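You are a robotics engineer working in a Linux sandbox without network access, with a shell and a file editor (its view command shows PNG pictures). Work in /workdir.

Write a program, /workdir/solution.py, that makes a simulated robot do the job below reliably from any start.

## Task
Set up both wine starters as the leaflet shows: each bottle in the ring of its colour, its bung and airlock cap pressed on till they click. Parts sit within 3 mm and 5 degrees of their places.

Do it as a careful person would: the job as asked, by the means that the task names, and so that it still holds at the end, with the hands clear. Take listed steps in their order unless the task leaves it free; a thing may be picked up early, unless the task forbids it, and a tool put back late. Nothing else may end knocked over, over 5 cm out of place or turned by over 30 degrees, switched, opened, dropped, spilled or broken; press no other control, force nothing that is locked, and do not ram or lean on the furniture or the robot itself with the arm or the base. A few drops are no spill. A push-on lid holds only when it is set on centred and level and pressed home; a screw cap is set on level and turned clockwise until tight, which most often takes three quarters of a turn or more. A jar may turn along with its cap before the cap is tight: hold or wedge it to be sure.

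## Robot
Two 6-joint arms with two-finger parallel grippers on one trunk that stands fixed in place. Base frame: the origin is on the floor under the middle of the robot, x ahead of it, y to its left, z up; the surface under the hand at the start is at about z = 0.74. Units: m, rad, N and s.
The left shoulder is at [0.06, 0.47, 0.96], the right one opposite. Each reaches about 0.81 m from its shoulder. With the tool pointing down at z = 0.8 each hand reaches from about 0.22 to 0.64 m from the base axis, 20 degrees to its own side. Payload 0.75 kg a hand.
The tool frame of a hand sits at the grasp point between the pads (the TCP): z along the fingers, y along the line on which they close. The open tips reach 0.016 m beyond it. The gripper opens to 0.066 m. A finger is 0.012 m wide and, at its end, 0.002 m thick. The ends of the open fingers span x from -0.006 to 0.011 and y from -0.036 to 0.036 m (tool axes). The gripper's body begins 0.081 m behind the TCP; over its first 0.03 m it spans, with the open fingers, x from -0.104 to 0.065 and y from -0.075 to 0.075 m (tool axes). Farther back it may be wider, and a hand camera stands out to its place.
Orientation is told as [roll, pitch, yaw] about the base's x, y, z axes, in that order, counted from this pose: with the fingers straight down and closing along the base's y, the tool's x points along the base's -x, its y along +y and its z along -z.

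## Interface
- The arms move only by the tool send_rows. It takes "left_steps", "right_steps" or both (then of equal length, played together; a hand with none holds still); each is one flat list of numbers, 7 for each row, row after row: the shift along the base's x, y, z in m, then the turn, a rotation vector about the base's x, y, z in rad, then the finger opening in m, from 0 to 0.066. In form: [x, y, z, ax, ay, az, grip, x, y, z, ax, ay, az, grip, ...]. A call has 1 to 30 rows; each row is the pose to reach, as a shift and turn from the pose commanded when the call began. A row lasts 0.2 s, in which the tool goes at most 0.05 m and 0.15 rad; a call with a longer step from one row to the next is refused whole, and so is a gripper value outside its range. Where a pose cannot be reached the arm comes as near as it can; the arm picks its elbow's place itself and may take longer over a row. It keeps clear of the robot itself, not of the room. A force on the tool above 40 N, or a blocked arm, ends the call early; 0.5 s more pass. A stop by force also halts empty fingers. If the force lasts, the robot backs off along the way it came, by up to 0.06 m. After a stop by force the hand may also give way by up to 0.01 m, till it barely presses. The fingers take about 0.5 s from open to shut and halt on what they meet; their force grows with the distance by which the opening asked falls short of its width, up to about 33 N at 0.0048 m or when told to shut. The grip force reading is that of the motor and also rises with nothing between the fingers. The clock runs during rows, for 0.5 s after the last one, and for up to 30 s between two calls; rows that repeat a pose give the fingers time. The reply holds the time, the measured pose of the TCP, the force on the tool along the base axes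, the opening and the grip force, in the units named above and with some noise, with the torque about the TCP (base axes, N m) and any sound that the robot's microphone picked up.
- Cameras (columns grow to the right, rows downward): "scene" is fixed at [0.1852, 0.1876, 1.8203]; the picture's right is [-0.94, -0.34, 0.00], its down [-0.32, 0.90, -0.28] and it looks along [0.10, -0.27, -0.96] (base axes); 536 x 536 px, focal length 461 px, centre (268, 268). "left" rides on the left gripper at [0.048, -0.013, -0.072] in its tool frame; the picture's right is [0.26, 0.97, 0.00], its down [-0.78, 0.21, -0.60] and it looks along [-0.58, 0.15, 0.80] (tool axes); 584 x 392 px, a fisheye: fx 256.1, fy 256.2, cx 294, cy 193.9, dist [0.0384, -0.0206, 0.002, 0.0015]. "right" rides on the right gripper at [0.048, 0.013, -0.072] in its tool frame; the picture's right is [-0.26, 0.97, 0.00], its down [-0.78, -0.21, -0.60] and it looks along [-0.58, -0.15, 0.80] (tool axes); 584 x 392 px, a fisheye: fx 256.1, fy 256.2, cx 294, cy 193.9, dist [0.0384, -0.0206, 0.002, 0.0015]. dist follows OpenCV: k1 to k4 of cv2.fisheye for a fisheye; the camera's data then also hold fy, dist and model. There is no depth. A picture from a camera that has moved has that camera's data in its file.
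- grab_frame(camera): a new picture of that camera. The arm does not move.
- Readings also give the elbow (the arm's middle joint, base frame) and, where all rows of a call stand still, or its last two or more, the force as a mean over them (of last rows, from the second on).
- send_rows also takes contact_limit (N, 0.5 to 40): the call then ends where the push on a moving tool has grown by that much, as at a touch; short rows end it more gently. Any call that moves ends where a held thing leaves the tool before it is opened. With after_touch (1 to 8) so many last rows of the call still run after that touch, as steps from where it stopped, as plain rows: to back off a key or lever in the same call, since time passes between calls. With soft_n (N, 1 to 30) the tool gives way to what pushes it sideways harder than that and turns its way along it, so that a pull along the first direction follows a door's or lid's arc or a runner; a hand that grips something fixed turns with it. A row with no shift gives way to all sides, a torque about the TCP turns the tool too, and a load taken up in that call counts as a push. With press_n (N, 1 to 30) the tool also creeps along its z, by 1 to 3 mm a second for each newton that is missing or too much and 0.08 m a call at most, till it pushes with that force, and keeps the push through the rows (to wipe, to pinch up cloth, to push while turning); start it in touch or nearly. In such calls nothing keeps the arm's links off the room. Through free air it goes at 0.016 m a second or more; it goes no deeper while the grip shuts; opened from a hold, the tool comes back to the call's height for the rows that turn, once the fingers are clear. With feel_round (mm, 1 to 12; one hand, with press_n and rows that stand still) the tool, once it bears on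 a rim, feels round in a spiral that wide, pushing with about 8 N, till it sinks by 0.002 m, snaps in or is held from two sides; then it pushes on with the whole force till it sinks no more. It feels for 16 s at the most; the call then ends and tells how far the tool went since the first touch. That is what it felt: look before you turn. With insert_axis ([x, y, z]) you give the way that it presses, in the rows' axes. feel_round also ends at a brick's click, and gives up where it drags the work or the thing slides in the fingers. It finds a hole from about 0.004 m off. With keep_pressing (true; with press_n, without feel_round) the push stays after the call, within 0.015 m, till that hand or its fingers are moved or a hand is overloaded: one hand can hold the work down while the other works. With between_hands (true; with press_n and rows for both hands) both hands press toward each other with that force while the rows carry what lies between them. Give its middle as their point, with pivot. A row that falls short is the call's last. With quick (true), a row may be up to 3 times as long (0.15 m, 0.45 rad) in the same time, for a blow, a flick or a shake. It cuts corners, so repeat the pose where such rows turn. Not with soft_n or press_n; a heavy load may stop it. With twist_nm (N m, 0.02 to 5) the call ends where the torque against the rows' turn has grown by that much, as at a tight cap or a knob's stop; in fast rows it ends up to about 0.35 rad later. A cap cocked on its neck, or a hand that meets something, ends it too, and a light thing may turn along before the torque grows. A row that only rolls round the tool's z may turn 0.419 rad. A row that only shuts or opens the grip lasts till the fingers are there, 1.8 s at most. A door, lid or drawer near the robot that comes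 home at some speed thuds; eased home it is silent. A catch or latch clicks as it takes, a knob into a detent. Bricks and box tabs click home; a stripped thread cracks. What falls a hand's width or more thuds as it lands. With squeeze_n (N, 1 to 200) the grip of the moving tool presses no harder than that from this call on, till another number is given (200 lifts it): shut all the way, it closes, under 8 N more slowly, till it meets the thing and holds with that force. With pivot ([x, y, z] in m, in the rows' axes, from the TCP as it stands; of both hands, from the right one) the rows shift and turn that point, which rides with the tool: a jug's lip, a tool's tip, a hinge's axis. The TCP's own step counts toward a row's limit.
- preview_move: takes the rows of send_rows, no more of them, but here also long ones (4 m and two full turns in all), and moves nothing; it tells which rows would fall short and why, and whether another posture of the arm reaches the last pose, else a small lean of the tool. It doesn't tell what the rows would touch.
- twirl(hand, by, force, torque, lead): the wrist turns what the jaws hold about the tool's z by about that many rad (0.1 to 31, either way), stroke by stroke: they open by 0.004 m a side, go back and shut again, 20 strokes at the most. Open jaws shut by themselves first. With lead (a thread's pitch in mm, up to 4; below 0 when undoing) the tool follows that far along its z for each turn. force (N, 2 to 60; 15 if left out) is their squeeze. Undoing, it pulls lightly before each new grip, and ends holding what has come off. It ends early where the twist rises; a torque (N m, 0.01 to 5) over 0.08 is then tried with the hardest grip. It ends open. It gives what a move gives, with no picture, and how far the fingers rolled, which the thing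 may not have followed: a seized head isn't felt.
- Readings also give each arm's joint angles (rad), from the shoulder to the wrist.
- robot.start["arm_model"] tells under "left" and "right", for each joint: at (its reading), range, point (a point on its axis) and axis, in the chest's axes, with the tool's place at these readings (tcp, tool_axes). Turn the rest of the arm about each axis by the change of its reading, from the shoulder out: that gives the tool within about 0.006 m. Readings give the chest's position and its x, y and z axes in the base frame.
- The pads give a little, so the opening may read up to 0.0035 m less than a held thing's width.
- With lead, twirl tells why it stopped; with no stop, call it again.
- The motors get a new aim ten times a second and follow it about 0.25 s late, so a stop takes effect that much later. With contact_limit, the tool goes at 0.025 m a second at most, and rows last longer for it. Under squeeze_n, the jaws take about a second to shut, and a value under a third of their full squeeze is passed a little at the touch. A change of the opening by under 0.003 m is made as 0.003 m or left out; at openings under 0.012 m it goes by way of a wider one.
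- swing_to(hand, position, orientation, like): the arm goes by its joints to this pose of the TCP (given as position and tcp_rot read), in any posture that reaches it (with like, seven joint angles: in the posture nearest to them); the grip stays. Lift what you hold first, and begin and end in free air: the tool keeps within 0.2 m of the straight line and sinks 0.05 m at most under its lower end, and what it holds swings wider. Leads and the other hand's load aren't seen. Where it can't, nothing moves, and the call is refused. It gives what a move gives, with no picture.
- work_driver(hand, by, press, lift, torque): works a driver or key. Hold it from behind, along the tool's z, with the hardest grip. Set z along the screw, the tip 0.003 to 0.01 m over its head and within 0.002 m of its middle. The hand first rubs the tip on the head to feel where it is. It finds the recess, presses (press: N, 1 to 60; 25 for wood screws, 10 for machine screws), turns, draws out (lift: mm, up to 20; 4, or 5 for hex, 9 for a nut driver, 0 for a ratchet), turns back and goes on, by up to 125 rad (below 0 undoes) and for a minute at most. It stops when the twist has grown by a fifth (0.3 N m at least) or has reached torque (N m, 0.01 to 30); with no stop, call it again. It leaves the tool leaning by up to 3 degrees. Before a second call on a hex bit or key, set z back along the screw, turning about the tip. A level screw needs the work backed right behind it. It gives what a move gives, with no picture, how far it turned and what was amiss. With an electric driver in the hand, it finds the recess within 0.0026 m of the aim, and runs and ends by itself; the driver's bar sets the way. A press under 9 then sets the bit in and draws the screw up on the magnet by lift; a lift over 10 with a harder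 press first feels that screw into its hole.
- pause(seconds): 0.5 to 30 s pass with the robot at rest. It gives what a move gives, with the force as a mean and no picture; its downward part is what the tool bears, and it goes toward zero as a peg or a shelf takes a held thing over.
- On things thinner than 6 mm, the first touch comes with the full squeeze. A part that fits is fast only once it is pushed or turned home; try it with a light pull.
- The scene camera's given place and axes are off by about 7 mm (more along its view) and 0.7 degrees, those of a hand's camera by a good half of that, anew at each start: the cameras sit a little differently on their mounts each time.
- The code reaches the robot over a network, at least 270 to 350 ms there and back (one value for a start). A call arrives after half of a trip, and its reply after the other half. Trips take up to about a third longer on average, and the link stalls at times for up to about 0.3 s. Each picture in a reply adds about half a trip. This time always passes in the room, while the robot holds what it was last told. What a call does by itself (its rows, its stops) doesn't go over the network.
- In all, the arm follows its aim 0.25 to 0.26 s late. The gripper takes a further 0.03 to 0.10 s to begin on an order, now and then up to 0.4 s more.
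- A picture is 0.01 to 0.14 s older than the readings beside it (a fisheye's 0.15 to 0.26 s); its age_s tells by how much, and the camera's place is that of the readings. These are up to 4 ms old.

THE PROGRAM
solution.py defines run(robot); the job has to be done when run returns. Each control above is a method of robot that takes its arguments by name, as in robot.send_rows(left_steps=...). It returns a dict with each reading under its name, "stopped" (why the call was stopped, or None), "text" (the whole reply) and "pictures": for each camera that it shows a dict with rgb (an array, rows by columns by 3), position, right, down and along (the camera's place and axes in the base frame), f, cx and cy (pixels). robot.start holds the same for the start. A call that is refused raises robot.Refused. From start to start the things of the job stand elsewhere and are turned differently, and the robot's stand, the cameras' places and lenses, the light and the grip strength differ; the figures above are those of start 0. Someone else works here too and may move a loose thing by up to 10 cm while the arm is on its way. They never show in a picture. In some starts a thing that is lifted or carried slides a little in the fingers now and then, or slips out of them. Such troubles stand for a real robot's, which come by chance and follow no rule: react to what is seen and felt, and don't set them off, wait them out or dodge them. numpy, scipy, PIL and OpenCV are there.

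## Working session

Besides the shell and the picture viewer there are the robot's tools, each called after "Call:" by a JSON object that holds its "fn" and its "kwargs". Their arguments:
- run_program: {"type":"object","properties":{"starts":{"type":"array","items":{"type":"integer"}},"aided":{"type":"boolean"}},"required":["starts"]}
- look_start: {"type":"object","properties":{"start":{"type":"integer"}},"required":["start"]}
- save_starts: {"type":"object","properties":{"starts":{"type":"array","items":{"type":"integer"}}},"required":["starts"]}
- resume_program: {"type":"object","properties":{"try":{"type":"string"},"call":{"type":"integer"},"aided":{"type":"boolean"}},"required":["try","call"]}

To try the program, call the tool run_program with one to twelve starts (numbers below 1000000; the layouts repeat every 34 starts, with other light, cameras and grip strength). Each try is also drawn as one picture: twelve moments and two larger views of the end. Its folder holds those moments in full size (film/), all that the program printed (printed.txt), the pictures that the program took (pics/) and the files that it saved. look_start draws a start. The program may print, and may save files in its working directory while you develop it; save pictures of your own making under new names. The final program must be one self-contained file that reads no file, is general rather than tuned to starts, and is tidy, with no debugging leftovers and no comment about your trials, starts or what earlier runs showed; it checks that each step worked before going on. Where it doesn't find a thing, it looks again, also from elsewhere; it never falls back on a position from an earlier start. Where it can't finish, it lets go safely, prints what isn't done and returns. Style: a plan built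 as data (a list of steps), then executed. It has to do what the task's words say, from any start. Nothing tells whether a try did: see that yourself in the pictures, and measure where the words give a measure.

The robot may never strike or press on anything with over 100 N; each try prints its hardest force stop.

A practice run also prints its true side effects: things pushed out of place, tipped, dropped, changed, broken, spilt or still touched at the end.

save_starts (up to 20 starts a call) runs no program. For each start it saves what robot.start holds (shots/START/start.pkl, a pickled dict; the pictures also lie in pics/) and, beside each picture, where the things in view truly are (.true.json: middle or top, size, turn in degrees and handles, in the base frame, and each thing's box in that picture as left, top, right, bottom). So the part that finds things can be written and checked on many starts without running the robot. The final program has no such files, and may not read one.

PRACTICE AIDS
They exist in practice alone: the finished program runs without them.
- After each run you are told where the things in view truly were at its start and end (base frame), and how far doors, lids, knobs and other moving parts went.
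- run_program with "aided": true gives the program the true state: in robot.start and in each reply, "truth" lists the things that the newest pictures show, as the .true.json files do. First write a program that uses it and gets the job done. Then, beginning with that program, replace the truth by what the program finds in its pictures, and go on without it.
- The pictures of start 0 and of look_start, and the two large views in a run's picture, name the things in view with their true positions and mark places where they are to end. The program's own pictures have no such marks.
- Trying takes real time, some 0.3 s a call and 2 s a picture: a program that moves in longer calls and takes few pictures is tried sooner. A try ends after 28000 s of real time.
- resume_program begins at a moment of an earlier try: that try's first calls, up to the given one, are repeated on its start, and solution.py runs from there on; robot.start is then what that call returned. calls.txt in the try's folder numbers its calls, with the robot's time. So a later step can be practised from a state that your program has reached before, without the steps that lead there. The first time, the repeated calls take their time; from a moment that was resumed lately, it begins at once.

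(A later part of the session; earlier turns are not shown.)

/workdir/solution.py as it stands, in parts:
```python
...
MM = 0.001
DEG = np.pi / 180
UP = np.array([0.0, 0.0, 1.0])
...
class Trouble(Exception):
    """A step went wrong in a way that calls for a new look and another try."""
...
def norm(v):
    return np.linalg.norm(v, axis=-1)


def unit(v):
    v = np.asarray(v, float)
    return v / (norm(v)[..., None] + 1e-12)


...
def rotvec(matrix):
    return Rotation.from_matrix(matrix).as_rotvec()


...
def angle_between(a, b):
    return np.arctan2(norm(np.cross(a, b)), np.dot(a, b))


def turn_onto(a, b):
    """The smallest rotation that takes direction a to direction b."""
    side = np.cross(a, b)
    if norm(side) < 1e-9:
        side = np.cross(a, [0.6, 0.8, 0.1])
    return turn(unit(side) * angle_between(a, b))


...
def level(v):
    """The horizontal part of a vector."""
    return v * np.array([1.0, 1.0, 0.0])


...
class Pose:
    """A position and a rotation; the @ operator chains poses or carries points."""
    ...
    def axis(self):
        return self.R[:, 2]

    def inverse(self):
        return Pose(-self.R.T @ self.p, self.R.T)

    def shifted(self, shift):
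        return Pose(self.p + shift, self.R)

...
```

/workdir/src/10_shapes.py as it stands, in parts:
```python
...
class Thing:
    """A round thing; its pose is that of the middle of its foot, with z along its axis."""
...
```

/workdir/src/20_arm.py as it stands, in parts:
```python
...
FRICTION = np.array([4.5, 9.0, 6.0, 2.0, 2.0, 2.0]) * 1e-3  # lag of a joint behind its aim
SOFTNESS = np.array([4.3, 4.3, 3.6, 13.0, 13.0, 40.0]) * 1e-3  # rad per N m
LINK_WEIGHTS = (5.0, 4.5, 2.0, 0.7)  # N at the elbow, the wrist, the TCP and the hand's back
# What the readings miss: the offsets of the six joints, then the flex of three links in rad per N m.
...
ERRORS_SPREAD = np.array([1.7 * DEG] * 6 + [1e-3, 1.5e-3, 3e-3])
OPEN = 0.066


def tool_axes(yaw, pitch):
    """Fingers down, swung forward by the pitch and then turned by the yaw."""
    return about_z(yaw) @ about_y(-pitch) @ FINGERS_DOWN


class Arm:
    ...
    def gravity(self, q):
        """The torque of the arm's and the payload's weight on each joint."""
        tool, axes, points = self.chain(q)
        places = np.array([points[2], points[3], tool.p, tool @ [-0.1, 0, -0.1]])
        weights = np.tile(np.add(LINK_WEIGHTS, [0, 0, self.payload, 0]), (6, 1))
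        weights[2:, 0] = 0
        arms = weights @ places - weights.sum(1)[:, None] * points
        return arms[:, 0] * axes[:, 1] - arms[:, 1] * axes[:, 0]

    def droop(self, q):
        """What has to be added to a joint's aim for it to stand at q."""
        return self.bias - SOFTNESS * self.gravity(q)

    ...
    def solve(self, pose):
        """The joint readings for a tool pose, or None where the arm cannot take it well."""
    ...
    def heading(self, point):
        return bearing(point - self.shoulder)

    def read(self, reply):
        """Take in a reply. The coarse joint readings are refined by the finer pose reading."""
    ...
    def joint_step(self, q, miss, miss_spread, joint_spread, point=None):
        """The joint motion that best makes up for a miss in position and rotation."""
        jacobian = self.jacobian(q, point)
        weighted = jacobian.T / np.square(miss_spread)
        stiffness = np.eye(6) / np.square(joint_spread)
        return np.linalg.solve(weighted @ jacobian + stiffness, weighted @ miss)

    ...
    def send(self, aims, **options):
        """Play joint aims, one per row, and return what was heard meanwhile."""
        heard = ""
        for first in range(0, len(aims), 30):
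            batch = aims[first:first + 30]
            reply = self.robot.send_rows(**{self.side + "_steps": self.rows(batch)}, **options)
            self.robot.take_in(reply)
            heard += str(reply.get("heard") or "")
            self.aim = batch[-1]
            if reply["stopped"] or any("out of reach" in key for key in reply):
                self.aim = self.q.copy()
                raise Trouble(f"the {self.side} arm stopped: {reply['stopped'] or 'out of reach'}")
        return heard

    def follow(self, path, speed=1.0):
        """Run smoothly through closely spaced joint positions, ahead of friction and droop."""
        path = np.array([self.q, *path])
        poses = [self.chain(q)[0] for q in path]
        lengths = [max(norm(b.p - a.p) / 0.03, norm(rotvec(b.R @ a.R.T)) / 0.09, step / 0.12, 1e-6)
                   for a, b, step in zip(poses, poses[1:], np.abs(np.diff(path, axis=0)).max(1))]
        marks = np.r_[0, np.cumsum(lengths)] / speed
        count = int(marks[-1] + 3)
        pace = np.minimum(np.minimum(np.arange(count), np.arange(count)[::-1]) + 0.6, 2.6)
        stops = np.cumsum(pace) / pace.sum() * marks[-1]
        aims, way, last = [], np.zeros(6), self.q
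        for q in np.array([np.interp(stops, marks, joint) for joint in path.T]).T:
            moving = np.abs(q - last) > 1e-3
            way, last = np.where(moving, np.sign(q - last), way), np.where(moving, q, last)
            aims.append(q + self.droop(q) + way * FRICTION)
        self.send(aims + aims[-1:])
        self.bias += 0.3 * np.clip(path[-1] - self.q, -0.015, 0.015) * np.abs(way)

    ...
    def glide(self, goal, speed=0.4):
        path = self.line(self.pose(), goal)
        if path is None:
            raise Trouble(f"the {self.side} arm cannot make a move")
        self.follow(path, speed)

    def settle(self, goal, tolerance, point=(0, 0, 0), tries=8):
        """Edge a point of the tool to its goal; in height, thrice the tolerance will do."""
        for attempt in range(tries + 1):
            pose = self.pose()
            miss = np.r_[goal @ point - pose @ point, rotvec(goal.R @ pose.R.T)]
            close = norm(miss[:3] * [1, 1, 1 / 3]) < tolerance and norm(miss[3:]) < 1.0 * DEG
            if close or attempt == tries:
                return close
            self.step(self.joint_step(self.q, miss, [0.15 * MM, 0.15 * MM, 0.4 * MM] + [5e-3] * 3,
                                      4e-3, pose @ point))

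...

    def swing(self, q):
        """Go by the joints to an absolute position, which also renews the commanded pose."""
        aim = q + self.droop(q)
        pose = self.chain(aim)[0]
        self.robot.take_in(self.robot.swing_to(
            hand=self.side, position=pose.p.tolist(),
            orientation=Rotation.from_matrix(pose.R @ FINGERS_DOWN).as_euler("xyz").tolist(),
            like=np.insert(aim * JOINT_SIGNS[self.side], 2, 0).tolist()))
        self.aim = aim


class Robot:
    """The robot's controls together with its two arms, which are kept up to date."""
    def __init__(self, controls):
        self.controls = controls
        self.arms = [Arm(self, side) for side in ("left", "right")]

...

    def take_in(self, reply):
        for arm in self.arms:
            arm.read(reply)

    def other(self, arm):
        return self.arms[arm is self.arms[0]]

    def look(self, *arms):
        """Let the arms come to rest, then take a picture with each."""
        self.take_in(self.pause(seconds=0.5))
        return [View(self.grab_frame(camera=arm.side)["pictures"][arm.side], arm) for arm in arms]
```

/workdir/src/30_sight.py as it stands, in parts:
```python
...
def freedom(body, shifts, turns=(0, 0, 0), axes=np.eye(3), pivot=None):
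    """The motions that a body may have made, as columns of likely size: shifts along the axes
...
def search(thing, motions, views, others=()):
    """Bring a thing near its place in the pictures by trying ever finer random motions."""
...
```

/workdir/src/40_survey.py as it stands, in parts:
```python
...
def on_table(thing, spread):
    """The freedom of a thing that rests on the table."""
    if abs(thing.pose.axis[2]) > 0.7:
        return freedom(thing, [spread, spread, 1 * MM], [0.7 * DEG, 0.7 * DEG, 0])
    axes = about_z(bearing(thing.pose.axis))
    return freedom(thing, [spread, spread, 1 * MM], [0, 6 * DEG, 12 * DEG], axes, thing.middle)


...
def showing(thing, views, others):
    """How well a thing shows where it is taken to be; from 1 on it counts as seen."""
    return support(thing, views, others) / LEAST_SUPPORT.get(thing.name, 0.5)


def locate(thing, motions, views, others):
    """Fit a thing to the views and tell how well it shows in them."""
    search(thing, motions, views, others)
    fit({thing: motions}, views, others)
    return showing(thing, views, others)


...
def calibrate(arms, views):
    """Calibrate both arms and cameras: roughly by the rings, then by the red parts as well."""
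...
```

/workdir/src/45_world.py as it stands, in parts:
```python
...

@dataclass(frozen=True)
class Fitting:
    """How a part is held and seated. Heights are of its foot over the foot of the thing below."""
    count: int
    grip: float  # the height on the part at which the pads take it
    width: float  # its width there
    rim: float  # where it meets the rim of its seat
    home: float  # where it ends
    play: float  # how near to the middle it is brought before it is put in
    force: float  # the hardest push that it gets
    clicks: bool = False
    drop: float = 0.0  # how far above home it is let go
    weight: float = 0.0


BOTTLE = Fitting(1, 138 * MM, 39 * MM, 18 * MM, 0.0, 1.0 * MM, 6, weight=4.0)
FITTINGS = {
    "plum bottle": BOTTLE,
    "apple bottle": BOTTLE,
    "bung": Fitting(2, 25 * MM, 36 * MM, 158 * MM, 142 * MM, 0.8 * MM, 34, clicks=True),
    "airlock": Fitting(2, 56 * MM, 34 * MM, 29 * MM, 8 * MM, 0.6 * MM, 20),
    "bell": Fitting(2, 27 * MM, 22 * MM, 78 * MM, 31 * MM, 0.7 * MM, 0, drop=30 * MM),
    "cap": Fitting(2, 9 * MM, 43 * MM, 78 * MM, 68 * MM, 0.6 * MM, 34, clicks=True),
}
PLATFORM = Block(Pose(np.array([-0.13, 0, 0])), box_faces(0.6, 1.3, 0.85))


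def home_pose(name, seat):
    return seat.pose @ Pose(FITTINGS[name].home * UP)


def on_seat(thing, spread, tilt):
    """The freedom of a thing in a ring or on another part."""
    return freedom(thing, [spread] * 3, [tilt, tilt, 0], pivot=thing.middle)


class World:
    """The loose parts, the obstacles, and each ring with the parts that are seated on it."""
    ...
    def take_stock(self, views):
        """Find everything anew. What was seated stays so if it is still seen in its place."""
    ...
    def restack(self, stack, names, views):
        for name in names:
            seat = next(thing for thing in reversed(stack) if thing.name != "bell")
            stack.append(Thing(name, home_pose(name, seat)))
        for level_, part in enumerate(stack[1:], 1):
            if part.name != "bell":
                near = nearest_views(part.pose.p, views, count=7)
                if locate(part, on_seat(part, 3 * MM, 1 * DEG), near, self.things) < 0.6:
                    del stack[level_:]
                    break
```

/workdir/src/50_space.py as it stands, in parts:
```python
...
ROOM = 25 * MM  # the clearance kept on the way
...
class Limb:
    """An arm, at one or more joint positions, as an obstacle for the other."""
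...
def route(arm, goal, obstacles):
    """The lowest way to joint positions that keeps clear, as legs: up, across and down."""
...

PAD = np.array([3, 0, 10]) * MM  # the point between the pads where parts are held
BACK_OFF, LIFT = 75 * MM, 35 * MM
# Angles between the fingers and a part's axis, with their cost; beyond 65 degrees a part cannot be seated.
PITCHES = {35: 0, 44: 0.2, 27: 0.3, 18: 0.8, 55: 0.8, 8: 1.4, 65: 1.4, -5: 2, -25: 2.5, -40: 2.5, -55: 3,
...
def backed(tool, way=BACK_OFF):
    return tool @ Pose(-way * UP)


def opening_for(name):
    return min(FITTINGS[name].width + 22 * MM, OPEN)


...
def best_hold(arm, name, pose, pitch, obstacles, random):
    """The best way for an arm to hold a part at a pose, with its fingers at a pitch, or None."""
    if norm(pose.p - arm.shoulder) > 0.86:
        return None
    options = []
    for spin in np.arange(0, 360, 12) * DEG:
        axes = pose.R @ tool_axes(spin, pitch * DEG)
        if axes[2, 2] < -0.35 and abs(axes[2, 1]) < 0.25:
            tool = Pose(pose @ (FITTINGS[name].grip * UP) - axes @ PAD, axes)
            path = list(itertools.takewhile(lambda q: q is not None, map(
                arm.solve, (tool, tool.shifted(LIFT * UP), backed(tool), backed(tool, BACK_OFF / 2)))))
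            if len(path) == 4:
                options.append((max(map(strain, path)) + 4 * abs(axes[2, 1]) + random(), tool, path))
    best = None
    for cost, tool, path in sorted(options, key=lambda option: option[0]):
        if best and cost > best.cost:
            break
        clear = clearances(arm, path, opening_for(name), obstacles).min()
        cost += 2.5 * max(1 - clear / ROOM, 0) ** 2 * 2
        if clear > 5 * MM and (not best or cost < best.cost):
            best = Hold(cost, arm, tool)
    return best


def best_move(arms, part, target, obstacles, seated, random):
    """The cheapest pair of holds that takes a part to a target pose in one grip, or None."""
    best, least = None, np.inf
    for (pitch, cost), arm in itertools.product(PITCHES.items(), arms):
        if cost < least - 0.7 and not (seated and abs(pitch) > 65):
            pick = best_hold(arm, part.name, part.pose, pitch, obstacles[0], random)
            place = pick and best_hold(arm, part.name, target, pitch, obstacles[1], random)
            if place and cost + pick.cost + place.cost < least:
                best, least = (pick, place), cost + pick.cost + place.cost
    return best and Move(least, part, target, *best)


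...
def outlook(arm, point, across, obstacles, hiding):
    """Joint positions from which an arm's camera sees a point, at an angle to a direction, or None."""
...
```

View /workdir/v/leaf1.png

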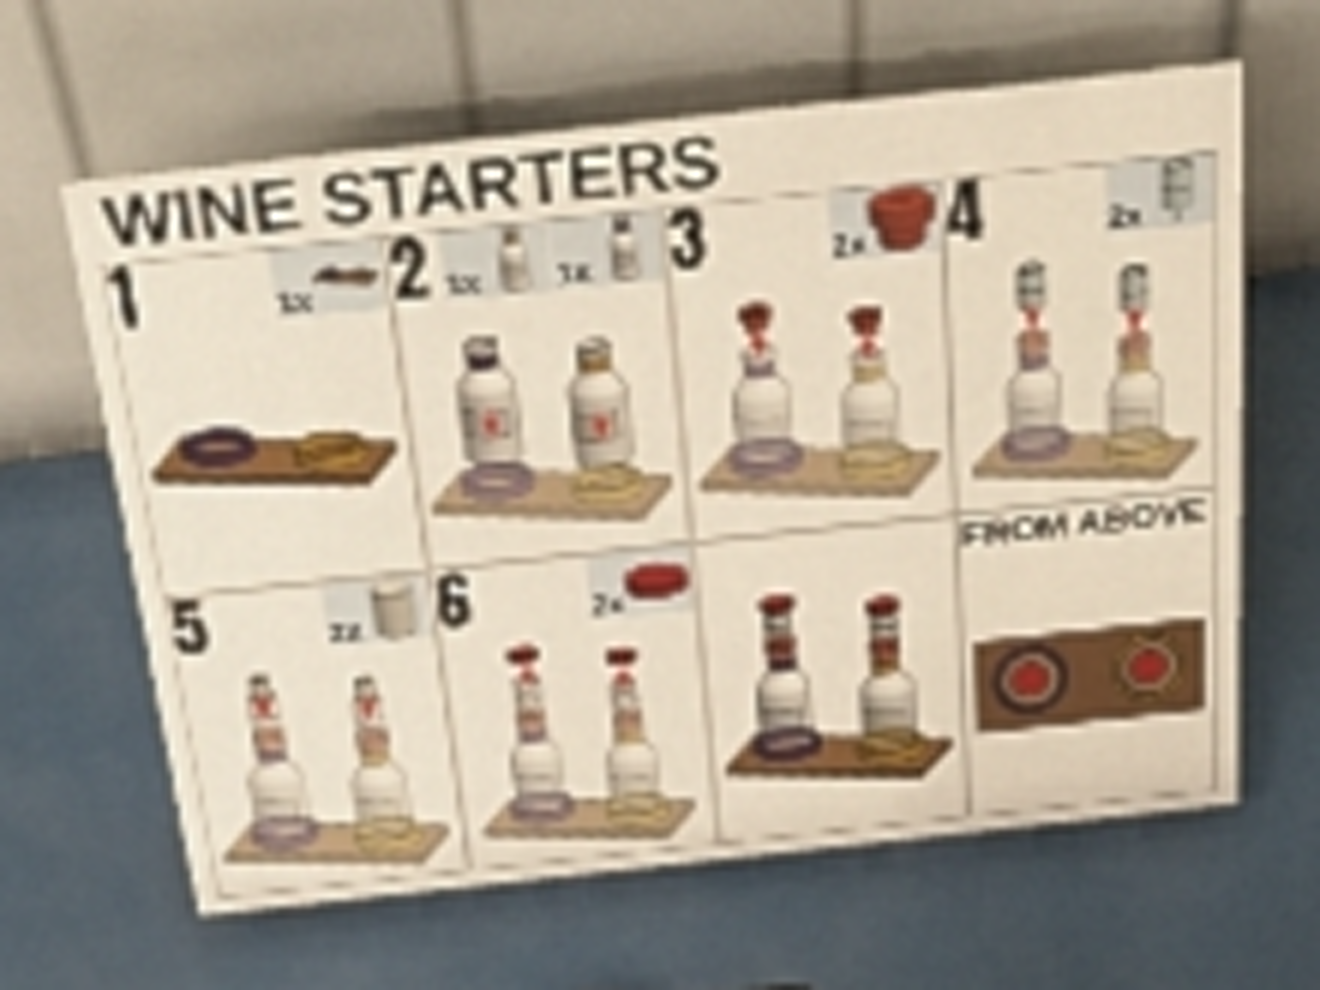

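```bash
cd /workdir; python3 - <<'EOF'
import re
def sub(path, old, new, count=1):
    s=open(path).read(); assert s.count(old)>=1,(path,old); open(path,'w').write(s.replace(old,new) if count==0 else s.replace(old,new,count))
A='src/20_arm.py'
sub(A,'OPEN = 0.066\n','OPEN = 0.066\nPAD = np.array([3, 0, 10]) * MM  # the point between the pads where parts are held\n')
sub('src/50_space.py','PAD = np.array([3, 0, 10]) * MM  # the point between the pads where parts are held\n','')
sub(A,'points[3], tool.p, tool @','points[3], tool @ PAD, tool @')
sub(A,"the wrist, the TCP and","the wrist, the pads and")
sub(A,'''        """Play joint aims, one per row, and return what was heard meanwhile."""
        heard = ""
''','''        """Play joint aims, one per row."""
''')
sub(A,'''            heard += str(reply.get("heard") or "")
''','')
sub(A,'''or 'out of reach'}")
        return heard
''','''or 'out of reach'}")
''')
s=open(A).read()
i=s.index('    def settle('); j=s.index('    def swing(')
s=s[:i]+'''    def miss(self, goal, point):
        """The shift of a point of the tool, and the turn, that are left to reach a pose."""
        pose = self.pose()
        return np.r_[goal @ point - pose @ point, rotvec(goal.R @ pose.R.T)]

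    def step(self, goal, point):
        """Make one small move toward a pose and learn from how it came out."""
        spread = [0.15 * MM, 0.15 * MM, 0.4 * MM] + [5e-3] * 3
        change = self.joint_step(self.q, self.miss(goal, point), spread, 4e-3, self.pose() @ point)
        before, wanted = self.q, self.q + change
        way = np.sign(change) * (np.abs(change) > 0.6e-3)
        self.ramp(wanted + self.droop(wanted) + way * FRICTION)
        stuck = (self.q - before) * way < 0.3 * np.abs(change)
        self.bias = self.bias + 0.35 * (wanted - self.q) + 0.15 * stuck * way * FRICTION

    def settle(self, goal, point, tolerance, tries=8):
        """Edge a point of the tool to its goal; in height, thrice the tolerance will do."""
        for _ in range(tries):
            miss = self.miss(goal, point)
            if norm(miss[:3] * [1, 1, 1 / 3]) < tolerance and norm(miss[3:]) < 1.0 * DEG:
                break
            self.step(goal, point)

    def ramp(self, aim, **options):
        count = int(np.abs(aim - self.aim).max() / 0.03) + 1
        self.send([*np.linspace(self.aim, aim, count + 1)[1:], aim], **options)

    def bear(self, payload):
        """Stay in place with another load; a negative one is a push downward."""
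        self.payload = payload
        self.ramp(self.q + self.droop(self.q))

    def grip(self, opening, squeeze=200):
        self.opening = opening
        self.send([self.aim] * 3, squeeze_n=squeeze)

'''+s[j:]
s=s.replace("self.bias += 0.3 * np.clip","self.bias = self.bias + 0.3 * np.clip")
s=s.replace('''        self.controls = controls
''','''        self.controls, self.clicks = controls, 0
''')
s=s.replace('''    def take_in(self, reply):
''','''    def take_in(self, reply):
        self.clicks += "click" in str(reply.get("heard"))
''')
open(A,'w').write(s)
W='src/45_world.py'
s=open(W).read()
i=s.index('@dataclass(frozen=True)\nclass Fitting'); j=s.index('PLATFORM =')
s=s[:i]+'''@dataclass(frozen=True)
class Fitting:
    """How a part is held and seated. Heights are of its foot over the foot of the thing below."""
    count: int
    grip: float  # the height on the part at which the pads take it
    width: float  # its width there
    rim: float  # where it meets the rim of its seat
    home: float  # where it ends
    play: float  # how near to the middle it is brought before it is put in
    force: float  # the hardest push that it gets
    squeeze: float = 200
    pitch: float = 35  # the best angle between the fingers and its axis, in degrees
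    clicks: bool = False
    drop: float = 0.0  # how far above home it is let go
    weight: float = 0.0


BOTTLE = Fitting(1, 138 * MM, 39 * MM, 18 * MM, 0.0, 1.0 * MM, 6, pitch=18, weight=4.0)
FITTINGS = {
    "plum bottle": BOTTLE,
    "apple bottle": BOTTLE,
    "bung": Fitting(2, 26 * MM, 36 * MM, 158 * MM, 142 * MM, 0.8 * MM, 34, clicks=True),
    "airlock": Fitting(2, 56 * MM, 34 * MM, 29 * MM, 8 * MM, 0.6 * MM, 20),
    "bell": Fitting(2, 27 * MM, 22 * MM, 78 * MM, 31 * MM, 0.7 * MM, 0, squeeze=12, drop=30 * MM),
    "cap": Fitting(2, 9 * MM, 43 * MM, 78 * MM, 68 * MM, 0.6 * MM, 34, clicks=True),
}
'''+s[j:]
open(W,'w').write(s)
P='src/50_space.py'
s=open(P).read()
i=s.index('# Angles between the fingers'); j=s.index('@dataclass\nclass Hold')
s=s[:i]+'''# Angles between the fingers and a part's axis, in degrees; beyond 65 a part cannot be seated.
PITCHES = (35, 44, 27, 18, 55, 8, 65, -5, -25, -40, -55, 90, 115, 130, 145, -90, -115, -130, -145)


'''+s[j:]
s=s.replace('''    for (pitch, cost), arm in itertools.product(PITCHES.items(), arms):
        if cost < least''','''    costs = sorted((min(abs(pitch - FITTINGS[part.name].pitch) / 22, 3), pitch) for pitch in PITCHES)
    for (cost, pitch), arm in itertools.product(costs, arms):
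        if cost < least''')
s=s.replace("cost += 2.5 * max(1 - clear / ROOM, 0) ** 2 * 2","cost += 5 * max(1 - clear / ROOM, 0) ** 2")
open(P,'w').write(s)
EOF
cat > src/60_skills.py <<'EOF'
# ---------------------------------------------------------------- seating a part

def in_hand(part, tool, size=1.0):
    """The freedom of a part between the pads: it may slide along them and swing about the grip."""
    return size * freedom(part, [2.5 * MM, 0.7 * MM, 2.5 * MM], [1 * DEG, 4 * DEG, 1 * DEG], tool.R, tool @ PAD)


def sliding(body, spread):
    return freedom(body, [spread] * 3)


def carrying(arm, planned, target):
    """The pose near a planned one in which the tool has its part at a target."""
    part = planned @ arm.held.pose
    return Pose(target.p, turn_onto(part.axis, target.axis) @ part.R) @ arm.held.pose.inverse()


class Seating:
    """One hand puts its part on a seat while the other hand's camera watches from the side."""

    def __init__(self, hold, seat, others):
        self.arm, self.planned, self.seat, self.others = hold.arm, hold.tool, seat, others
        self.robot, self.name = self.arm.robot, self.arm.held.name
        self.fitting = FITTINGS[self.name]
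        self.offset = Pose(np.zeros(3))  # what the watching camera's reckoned pose is off by

    @property
    def foot(self):
        return self.arm.held.pose.p

    def position(self):
        """Where the part's foot is in the frame of the seat."""
        return self.seat.pose.inverse() @ (self.arm.pose() @ self.foot)

    def goal(self, height):
        return carrying(self.arm, self.planned, self.seat.pose @ Pose(height * UP))

    def measure(self, spread):
        """Fit the part, the seat and the watching camera to a picture from each hand."""
        views = own, side = self.robot.look(self.arm, self.robot.other(self.arm))
        tool, seat, reckoned = self.arm.pose(), self.seat, side.pose
        part = Thing(self.name, tool @ self.arm.held.pose)
        search(part, in_hand(part, tool), [own])
        side.pose, copy = reckoned @ self.offset, replace(part)
        search(copy, sliding(copy, spread), [side], self.others)
        side.pose = side.pose.shifted(part.pose.p - copy.pose.p)
        others = [*self.others, part]
        search(seat, sliding(seat, spread), views, others)
        fit({part: in_hand(part, tool), seat: on_seat(seat, spread, 0.5 * DEG),
             side: freedom(side, [spread] * 3, [0.3 * DEG] * 3, pivot=part.middle)}, views, others)
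        if min(showing(thing, views, others) for thing in (part, seat)) < 0.8:
            raise Trouble(f"the {self.name} and the {seat.name} do not show as they should")
        self.offset, self.arm.held.pose = reckoned.inverse() @ side.pose, tool.inverse() @ part.pose

    def approach(self):
        self.measure(5 * MM)
        self.arm.glide(self.goal(self.fitting.rim + 13 * MM), 0.25)
        self.measure(2 * MM)

    def enter(self):
        """Bring the foot past the rim; where it lands on the rim, lift it and aim again."""
        arm, rim, play = self.arm, self.fitting.rim, self.fitting.play
        for _ in range(8):
            bias = arm.bias
            arm.settle(self.goal(rim + 4 * MM), self.foot, 1.5 * play)
            self.measure(1.5 * MM)
            arm.settle(self.goal(rim + 3 * MM), self.foot, play)
            for depth in (1, 4, 6):
                arm.step(self.goal(rim - depth * MM), self.foot)
                if self.position()[2] < rim - 3 * MM:
                    return
            arm.bias = bias
            arm.glide(self.goal(rim + 7 * MM), 0.2)
        raise Trouble(f"the {self.name} does not go into the {self.seat.name}")

    def lower(self):
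        """Follow the seat's axis down to just above the end, for as long as the way is free."""
        end = self.fitting.home + (self.fitting.drop or 3 * MM)
        for _ in range(8):
            height = self.position()[2]
            if height < end + 1.5 * MM:
                break
            self.arm.step(self.goal(max(height - 4 * MM, end)), self.foot)

    def press(self):
        """Push harder and harder along the axis, till it clicks or the force is used up."""
        arm, clicks = self.arm, self.robot.clicks
        for force in np.arange(3, self.fitting.force + 1, 3):
            arm.payload = self.fitting.weight - force
            arm.step(self.goal(self.position()[2]), self.foot)
            if self.robot.clicks > clicks:
                break

    def run(self):
        self.approach()
        clicks = self.robot.clicks
        self.enter()
        bias = self.arm.bias
        self.lower()
        if self.robot.clicks == clicks:
            self.press()
        self.arm.bias = bias
        self.arm.bear(0)
        self.measure(1.5 * MM)


# ---------------------------------------------------------------- skills

# Stations of the left hand as x, y, z, twist and pitch; those of the right hand are mirrored.
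PARK = (0.26, 0.47, 1.1, 0, 0)
TOUR = ((0.22, 0.31, 1.06, 1.0, -0.12), (0.20, -0.05, 1.06, 0.95, 0.22), (0.37, 0.24, 1.06, 0.6, 0.08),
        (0.45, 0.20, 1.06, 1.05, -0.28), (0.48, 0.19, 1.06, -0.26, 0.02), (0.41, 0.28, 1.06, -0.8, -0.38),
        (0.49, 0.40, 1.06, -1.2, -0.37))


def station(arm, x, y, z, twist, pitch):
    side = np.sign(arm.shoulder[1])
    place = np.array([x, side * y, z])
    return arm.solve(Pose(place, tool_axes(arm.heading(place) + side * twist, pitch)))


class Worker:
    """The robot's skills. Each checks its outcome and raises Trouble if that is amiss."""

    def __init__(self, controls):
        self.robot, self.world = Robot(controls), World()
        self.arms, self.calibrated = self.robot.arms, False
        self.random = np.random.default_rng(0)

    def obstacles(self, *excepted):
        return [thing for thing in self.world.things if thing not in excepted] + self.world.blocks

    def travel(self, arm, goal):
        if goal is None:
            raise Trouble(f"the {arm.side} arm does not reach")
        if np.abs(goal - arm.q).max() > 0.03:
            for leg in route(arm, goal, [*self.obstacles(), Limb(self.robot.other(arm))]):
                arm.follow(leg, 0.6 if arm.held else 1.0)

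    def park(self, arm):
        self.travel(arm, station(arm, *PARK))

    def rise(self):
        """Lift both hands from any posture by the shoulder, then swing them aside."""
        for arm in self.arms:
            path = [arm.q]
            while arm.pose(path[-1]).p[2] < 1.06 and len(path) < 90:
                path.append(path[-1] + [0, -0.02, 0, 0, 0.02 * (path[-1][4] < 2), 0])
            arm.follow(path)
        for arm in sorted(self.arms, key=lambda arm: norm(arm.pose().p - arm.pose(station(arm, *PARK)).p)):
            arm.swing(station(arm, *PARK))

    def survey(self, variety):
        """Look over the table with both hands, from stations that vary by so much, and take stock."""
        views = []
        for arm in self.arms:
            arm.grip(OPEN)
            for values in (*TOUR, PARK):
                change = variety * self.random.uniform(-1, 1, 5) * [0.03, 0.04, 0, 0.3, 0.1] * (values != PARK)
                q = station(arm, *(values + change))
                if q is not None:
                    arm.follow(np.linspace(arm.q, q, 20)[1:])
                    views += self.robot.look(arm)
        if not self.calibrated:
            calibrate(self.arms, views)
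        self.world.take_stock(views)
        self.calibrated = True

    def find_again(self, arm, part, spread):
        motions = np.hstack([on_table(part, spread), freedom(part, [0, 0, spread / 2])])
        if locate(part, motions, self.robot.look(arm), self.world.things) < 1:
            raise Trouble(f"the {part.name} is not where it was")

    def check_hold(self, arm):
        """See that the part is in the hand, and how it sits there."""
        name, views = arm.held.name, self.robot.look(arm)
        tool = arm.pose()
        part = Thing(name, tool @ arm.held.pose)
        if abs(arm.gap - FITTINGS[name].width) > 6 * MM or locate(part, in_hand(part, tool), views, ()) < 0.8:
            raise Trouble(f"the {name} is not in the hand as it should be")
        arm.held.pose = tool.inverse() @ part.pose

    def pick(self, hold, part):
        arm, fitting = hold.arm, FITTINGS[part.name]
        grasp = part.pose.inverse() @ hold.tool
        self.park(self.robot.other(arm))
        self.travel(arm, arm.solve(backed(hold.tool)))
        arm.grip(opening_for(part.name))
        for spread, way in ((6 * MM, BACK_OFF / 2), (3 * MM, 4 * MM)):
            self.find_again(arm, part, spread)
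            arm.glide(backed(part.pose @ grasp, way), 0.3)
        self.find_again(arm, part, 2 * MM)
        arm.settle(part.pose @ grasp, PAD, fitting.play)
        arm.grip(0, fitting.squeeze)
        held = arm.pose().inverse() @ part.pose
        arm.held = Thing(part.name, held.shifted([0, -(held @ (fitting.grip * UP))[1], 0]))
        self.world.loose.remove(part)
        self.check_hold(arm)
        arm.payload = fitting.weight
        arm.glide(arm.pose().shifted(LIFT * UP), 0.25)
        self.check_hold(arm)

    def let_go(self, arm):
        """Open the hand and draw it back; returns the part where it was left."""
        part = Thing(arm.held.name, arm.pose() @ arm.held.pose)
        arm.bear(0)
        arm.grip(opening_for(part.name))
        arm.held = None
        arm.glide(backed(arm.pose()), 0.3)
        return part

    def watch(self, hold, seat):
        """Bring the free hand to where it sees the top of a seat across the other hand's view."""
        arm, helper = hold.arm, self.robot.other(hold.arm)
        point = seat.pose @ ((seat.height + (30 if arm.held.name in BANDS else 5) * MM) * UP)
        busy = Limb(arm, arm.q, *(arm.solve(tool) for tool in (hold.tool, hold.tool.shifted(LIFT * UP), backed(hold.tool))))
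        hiding = [thing for thing in self.world.things if norm(level(thing.pose.p - point)) > 0.02]
        self.travel(helper, outlook(helper, point, unit(level(point - (hold.tool @ arm.mount).p)),
                                    [*self.obstacles(), busy], hiding + self.world.blocks[2:]))

    def seat(self, hold, stack):
        """Put the held part on top of a stack, let go and see that it sits there."""
        arm, name = hold.arm, hold.arm.held.name
        seat = top_of(stack)
        above = seat.pose @ Pose((FITTINGS[name].rim + 30 * MM) * UP)
        self.travel(arm, arm.solve(carrying(arm, hold.tool, above)))
        self.watch(hold, seat)
        Seating(hold, seat, self.world.things).run()
        part = self.let_go(arm)
        self.robot.look(*self.arms)
        stack.append(Thing(name, home_pose(name, seat)))
        self.park(self.robot.other(arm))

    def choose(self, name, colour):
        """The move that takes a loose part of that name to the stack in a ring."""
        stack = self.world.stacks[colour]
        target = home_pose(name, top_of(stack)).shifted(FITTINGS[name].drop * UP)
        side = np.sign(2 * stack[0].pose.p[1] - sum(each[0].pose.p[1] for each in self.world.stacks.values()))
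        for part in sorted((part for part in self.world.loose if part.name == name), key=lambda part: -side * part.pose.p[1]):
            move = best_move(self.arms, part, target, (self.obstacles(part), self.obstacles(part, *stack[-2:])), True, lambda: 0)
            if move:
                return move
        raise Trouble(f"no {name} is in reach")


EOF
cat > src/70_plan.py <<'EOF'
# ---------------------------------------------------------------- the plan

@dataclass(frozen=True)
class Step:
    part: str
    ring: str


def run(controls):
    worker = Worker(controls)
    worker.rise()
    worker.survey(0)
    rings = sorted(worker.world.stacks, key=lambda colour: -worker.world.stacks[colour][0].pose.p[0])
    bottles = {colour: name for name, colour in BANDS.items()}
    plan = [Step(bottles[ring], ring) for ring in rings]
    plan += [Step(part, ring) for part in ("bung", "airlock", "bell", "cap") for ring in rings]
    for step in plan:
        move = worker.choose(step.part, step.ring)
        worker.pick(move.pick, move.part)
        worker.seat(move.place, worker.world.stacks[step.ring])
    for arm in worker.arms:
        worker.park(arm)
EOF
python3 - <<'EOF'
W='/workdir/src/45_world.py'
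s=open(W).read()
s=s.replace('''def on_seat(''','''def top_of(stack):
    """The thing in a stack that takes the next part."""
    return next(thing for thing in reversed(stack) if thing.name != "bell")


def on_seat(''')
s=s.replace('''            seat = next(thing for thing in reversed(stack) if thing.name != "bell")
            stack.append(Thing(name, home_pose(name, seat)))''','''            stack.append(Thing(name, home_pose(name, top_of(stack))))''')
open(W,'w').write(s)
EOF
cat > dev/rec.py <<'EOF'


# ---- development recorder (not part of the final program)
import pickle as _pickle, copy as _copy, time as _time
np.set_printoptions(precision=1, suppress=True, linewidth=200)
_LOG, _TXT, _NOW = [], open('trace.txt', 'w'), [0.0]
def _say(*a):
    print(f'[{len(_LOG) - 1} {_NOW[0]:.0f}s]', *a, file=_TXT, flush=True)
class _Recorder:
    def __init__(self, robot):
        self._r = robot; self.start = robot.start; self.Refused = robot.Refused
        _LOG.append(dict(name='start', reply=dict(robot.start)))
    def __getattr__(self, name):
        def call(**kw):
            try: reply = getattr(self._r, name)(**kw)
            except self.Refused as e:
                _LOG.append(dict(name=name, kw=kw, refused=str(e))); _say('REFUSED', name, e); raise
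            keep = dict(reply); keep.pop('text', None)
            if keep.get('pictures'): keep['pictures'] = {c: dict(p, rgb=cv2.imencode('.png', np.asarray(p['rgb'], np.uint8))[1]) for c, p in keep['pictures'].items()}
            _LOG.append(dict(name=name, kw=kw, reply=keep)); _NOW[0] = reply.get('time_s', _NOW[0])
            odd = {k: v for k, v in reply.items() if not k.startswith(('left_', 'right_', 'chest', 'truth', 'pictures', 'text', 'time_s', 'stops so', 'taken', 'head pan')) and 'allow a turn' not in k and v is not None}
            if odd and name != 'preview_move': _say('   !!', str(odd)[:260])
            return reply
        return call
def _plain(t): return (t.name, t.pose.p.copy(), t.pose.R.copy())
def _wrap(owner, name, before=None, after=None):
    get = owner.get if isinstance(owner, dict) else lambda n, d=None: getattr(owner, n, d)
    f = get(name, None)
    if f is None: return
    def g(*a, **k):
        if before: before(*a, **k)
        try: r = f(*a, **k)
        except Trouble as e:
            if not getattr(e, 'told', 0): _say('TROUBLE in', name, ':', e); e.told = 1
            raise
        if after: after(r, *a, **k)
        return r
    if isinstance(owner, dict): owner[name] = g
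    else: setattr(owner, name, g)
_G = globals()
def _tag(views, *a, **k):
    for i, v in enumerate(views): v.index = len(_LOG) - len(views) + i
_wrap(Robot, 'look', after=_tag)
_FITS, _QUIET = [], [0]
def _after_fit(r, free, views, others=(), *a, **k):
    if _QUIET[0]: return
    things = [b for b in free if isinstance(b, Thing)]
    _FITS.append(dict(things=[_plain(t) for t in things], others=[_plain(t) for t in others if t not in things and isinstance(t, Thing)],
                      views=[(v.index, v.pose.p.copy(), v.pose.R.copy(), [(b.pose.p, b.pose.R, b.faces) for b in v.fingers], v.arm.balance) for v in views]))
    _say('    fit', len(_FITS) - 1, ' '.join(f"{t.name}:" + '/'.join(f'{showing(t, [v], others):.1f}' for v in views) for t in things))
_wrap(_G, 'fit', after=_after_fit)
def _q1(*a, **k): _QUIET[0] = 1; _say('survey')
def _q0(r, w, *a, **k):
    _QUIET[0] = 0
    _say('stock', ' '.join(f"{t.name}{(t.pose.p * 1e3).round().astype(int).tolist()}" + ('' if t.pose.axis[2] > .99 else f'z{t.pose.axis[2]:.2f}') for t in w.world.things).replace(', ', ','))
    _LOG[-1]['calibration'] = [(a.errors, a.mount.p, a.mount.R, a.balance) for a in w.arms]
_wrap(Worker, 'survey', _q1, _q0)
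def _hand(arm):
    h = arm.held.pose; g = h.inverse() @ PAD * 1e3
    return f'pad-on-part h{g[2]:.1f} r{norm(g[:2]):.1f} tilt{np.degrees(angle_between((arm.pose() @ h).axis, UP)):.1f} gap{arm.gap * 1e3:.1f}'
def _pos(s): 
    return f'{s.position() * 1e3} ang{np.degrees(angle_between((s.arm.pose() @ s.arm.held.pose).axis, s.seat.pose.axis)):.1f}'
_wrap(Worker, 'pick', lambda w, hold, part: _say('PICK', part.name, hold.arm.side, f'cost {hold.cost:.1f} pitch {np.degrees(angle_between(-hold.tool.axis, part.pose.axis)):.0f}', part.pose.p * 1e3))
_wrap(Worker, 'find_again', after=lambda r, w, arm, part, *a: _say('  found', part.pose.p * 1e3, f'tilt{np.degrees(angle_between(part.pose.axis, UP)):.1f}'))
_wrap(Worker, 'check_hold', after=lambda r, w, arm: _say('  hold', _hand(arm)))
_wrap(Seating, 'measure', lambda s, *a, **k: _say('  before ', _pos(s)) if s.arm.held else 0, lambda r, s, *a, **k: _say('  measure', _pos(s), _hand(s.arm), f'seat tilt{np.degrees(angle_between(s.seat.pose.axis, UP)):.1f}', 'offset', s.offset.p * 1e3) if s.arm.held else 0)
_SEAT = [None]
for _n in ('approach', 'enter', 'lower', 'press'):
    _wrap(Seating, _n, lambda s, *a, _n=_n, **k: (_SEAT.__setitem__(0, s), _say(' ', _n)), lambda r, s, *a, **k: _SEAT.__setitem__(0, None))
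def _after_step(r, arm, goal, point):
    s = _SEAT[0]
    if s and s.arm.held: _say('      step', _pos(s), f'load {arm.payload:.0f} force', arm.force)
    else: _say('      step miss', arm.miss(goal, point)[:3] * 1e3)
_wrap(Arm, 'step', after=_after_step)
for _n in ('let_go', 'watch', 'seat', 'set_down', 'recover', 'choose', 'rise', 'verify', 'relay', 'tamp'): _wrap(Worker, _n, lambda *a, _n=_n, **k: _say(' ', _n))
_run = run
def run(robot):
    try: _run(_Recorder(robot))
    finally:
        _LOG[0]['fits'] = _FITS; _pickle.dump(_LOG, open('log.pkl', 'wb')); _say('end; cpu', round(_time.process_time()))
EOF
cat > build.sh <<'EOF'
#!/bin/sh
cd /workdir
if [ "$1" = final ]; then cat src/*.py > solution.py; else cat src/*.py dev/rec.py > solution.py; fi
python3 -c "import ast;ast.parse(open('/workdir/solution.py').read())" && wc -l solution.py
EOF
chmod +x build.sh; ./build.sh; cd dev; timeout 300 python3 p1.py 1 3
```

```text
1596 solution.py
1 plum:l27c0.6/21 appl:l44c1.5/21 bung:l35c0.4/21 bung:l44c0.8/21 airl:r44c0.8/21 airl:r35c0.8/21 bell:l35c0.3/21 bell:r35c0.4/21 cap:l35c1.6/21 cap:r35c1.4/21 1
2 plum:r27c0.6/21 appl:l35c1.8/21 bung:l35c0.2/21 bung:r35c0.3/21 airl:r35c0.3/21 airl:r35c0.4/21 bell:l35c0.2/21 bell:r35c0.4/21 cap:r35c1.5/21 cap:r35c1.5/21 1
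```

Call:
{"fn": "run_program", "kwargs": {"starts": [1], "aided": true}}

```text
start 1: the program crashed; ended at 481 s after 287 calls; force stops 1, the hardest at 40 N; side effects: starter bung0 is still touched; picture: runs/014_start1/film.png
truly, at the start (base frame, m): bottle board middle [0.515, -0.031, 0.756], turned -110.0 degrees; plum starter bottle middle [0.42, 0.267, 0.819], turned -11.0 degrees; airlock middle [0.402, -0.28, 0.779], turned 32.0 degrees; airlock bell middle [0.286, -0.017, 0.755], turned 49.0 degrees; apple starter bottle middle [0.498, 0.403, 0.819], turned 25.0 degrees; airlock middle [0.238, -0.406, 0.779], turned 42.0 degrees; airlock bell middle [0.267, -0.077, 0.755], turned 79.0 degrees; bored bung middle [0.435, 0.169, 0.754], turned -88.0 degrees; airlock cap middle [0.253, -0.144, 0.746], turned 91.0 degrees; bored bung middle [0.328, 0.206, 0.754], turned 88.0 degrees; airlock cap middle [0.633, -0.305, 0.746], turned 149.0 degrees; drilled block middle [0.485, -0.275, 0.754], turned -90.0 degrees
truly, at the end (base frame, m): bottle board middle [0.515, -0.03, 0.756], turned -110.0 degrees; plum starter bottle middle [0.542, 0.034, 0.833], turned -34.0 degrees; airlock middle [0.402, -0.28, 0.779], turned 32.0 degrees; airlock bell middle [0.286, -0.017, 0.755], turned 49.0 degrees; apple starter bottle middle [0.492, -0.096, 0.834], turned 86.0 degrees; airlock middle [0.238, -0.406, 0.779], turned 42.0 degrees; airlock bell middle [0.267, -0.077, 0.755], turned 79.0 degrees; bored bung middle [0.49, -0.094, 0.912], turned -8.0 degrees; airlock cap middle [0.253, -0.144, 0.746], turned 91.0 degrees; bored bung middle [0.542, 0.034, 0.911], turned -155.0 degrees; airlock cap middle [0.633, -0.305, 0.746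], turned 149.0 degrees; drilled block middle [0.485, -0.275, 0.754], turned -90.0 degrees; starters leaflet middle [0.768, 0.003, 0.873], turned -93.0 degrees
Traceback (most recent call last):
  File "solution.py", line 1594, in run
    try: _run(_Recorder(robot))
         ~~~~^^^^^^^^^^^^^^^^^^
  File "solution.py", line 1514, in run
    worker.seat(move.place, worker.world.stacks[step.ring])
    ~~~~~~~~~~~^^^^^^^^^^^^^^^^^^^^^^^^^^^^^^^^^^^^^^^^^^^^
  File "solution.py", line 1548, in g
    try: r = f(*a, **k)
             ~^^^^^^^^^
  File "solution.py", line 1477, in seat
    Seating(hold, seat, self.world.things).run()
    ~~~~~~~~~~~~~~~~~~~~~~~~~~~~~~~~~~~~~~~~~~^^
  File "solution.py", line 1350, in run
    self.press()
    ~~~~~~~~~~^^
  File "solution.py", line 1548, in g
    try: r = f(*a, **k)
             ~^^^^^^^^^
  File "solution.py", line 1339, in press
    arm.step(self.goal(self.position()[2]), self.foot)
    ~~~~~~~~^^^^^^^^^^^^^^^^^^^^^^^^^^^^^^^^^^^^^^^^^^
  File "solution.py", line 1548, in g
    try: r = f(*a, **k)
             ~^^^^^^^^^
  File "solution.py", line 454, in step
    self.ramp(wanted + self.droop(wanted) + way * FRICTION)
    ~~~~~~~~~^^^^^^^^^^^^^^^^^^^^^^^^^^^^^^^^^^^^^^^^^^^^^^
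  File "solution.py", line 468, in ramp
    self.send([*np.linspace(self.aim, aim, count + 1)[1:], aim], **options)
    ~~~~~~~~~^^^^^^^^^^^^^^^^^^^^^^^^^^^^^^^^^^^^^^^^^^^^^^^^^^^^^^^^^^^^^^
  File "solution.py", line 407, in send
    raise Trouble(f"the {self.side} arm stopped: {reply['stopped'] or 'out of reach'}")
<run_path>.Trouble: the left arm stopped: stopped in row 2 (left hand): the force on the tool passed its limit at 40 N (the readings are from after the stop); the commanded pose is now the measured one
```

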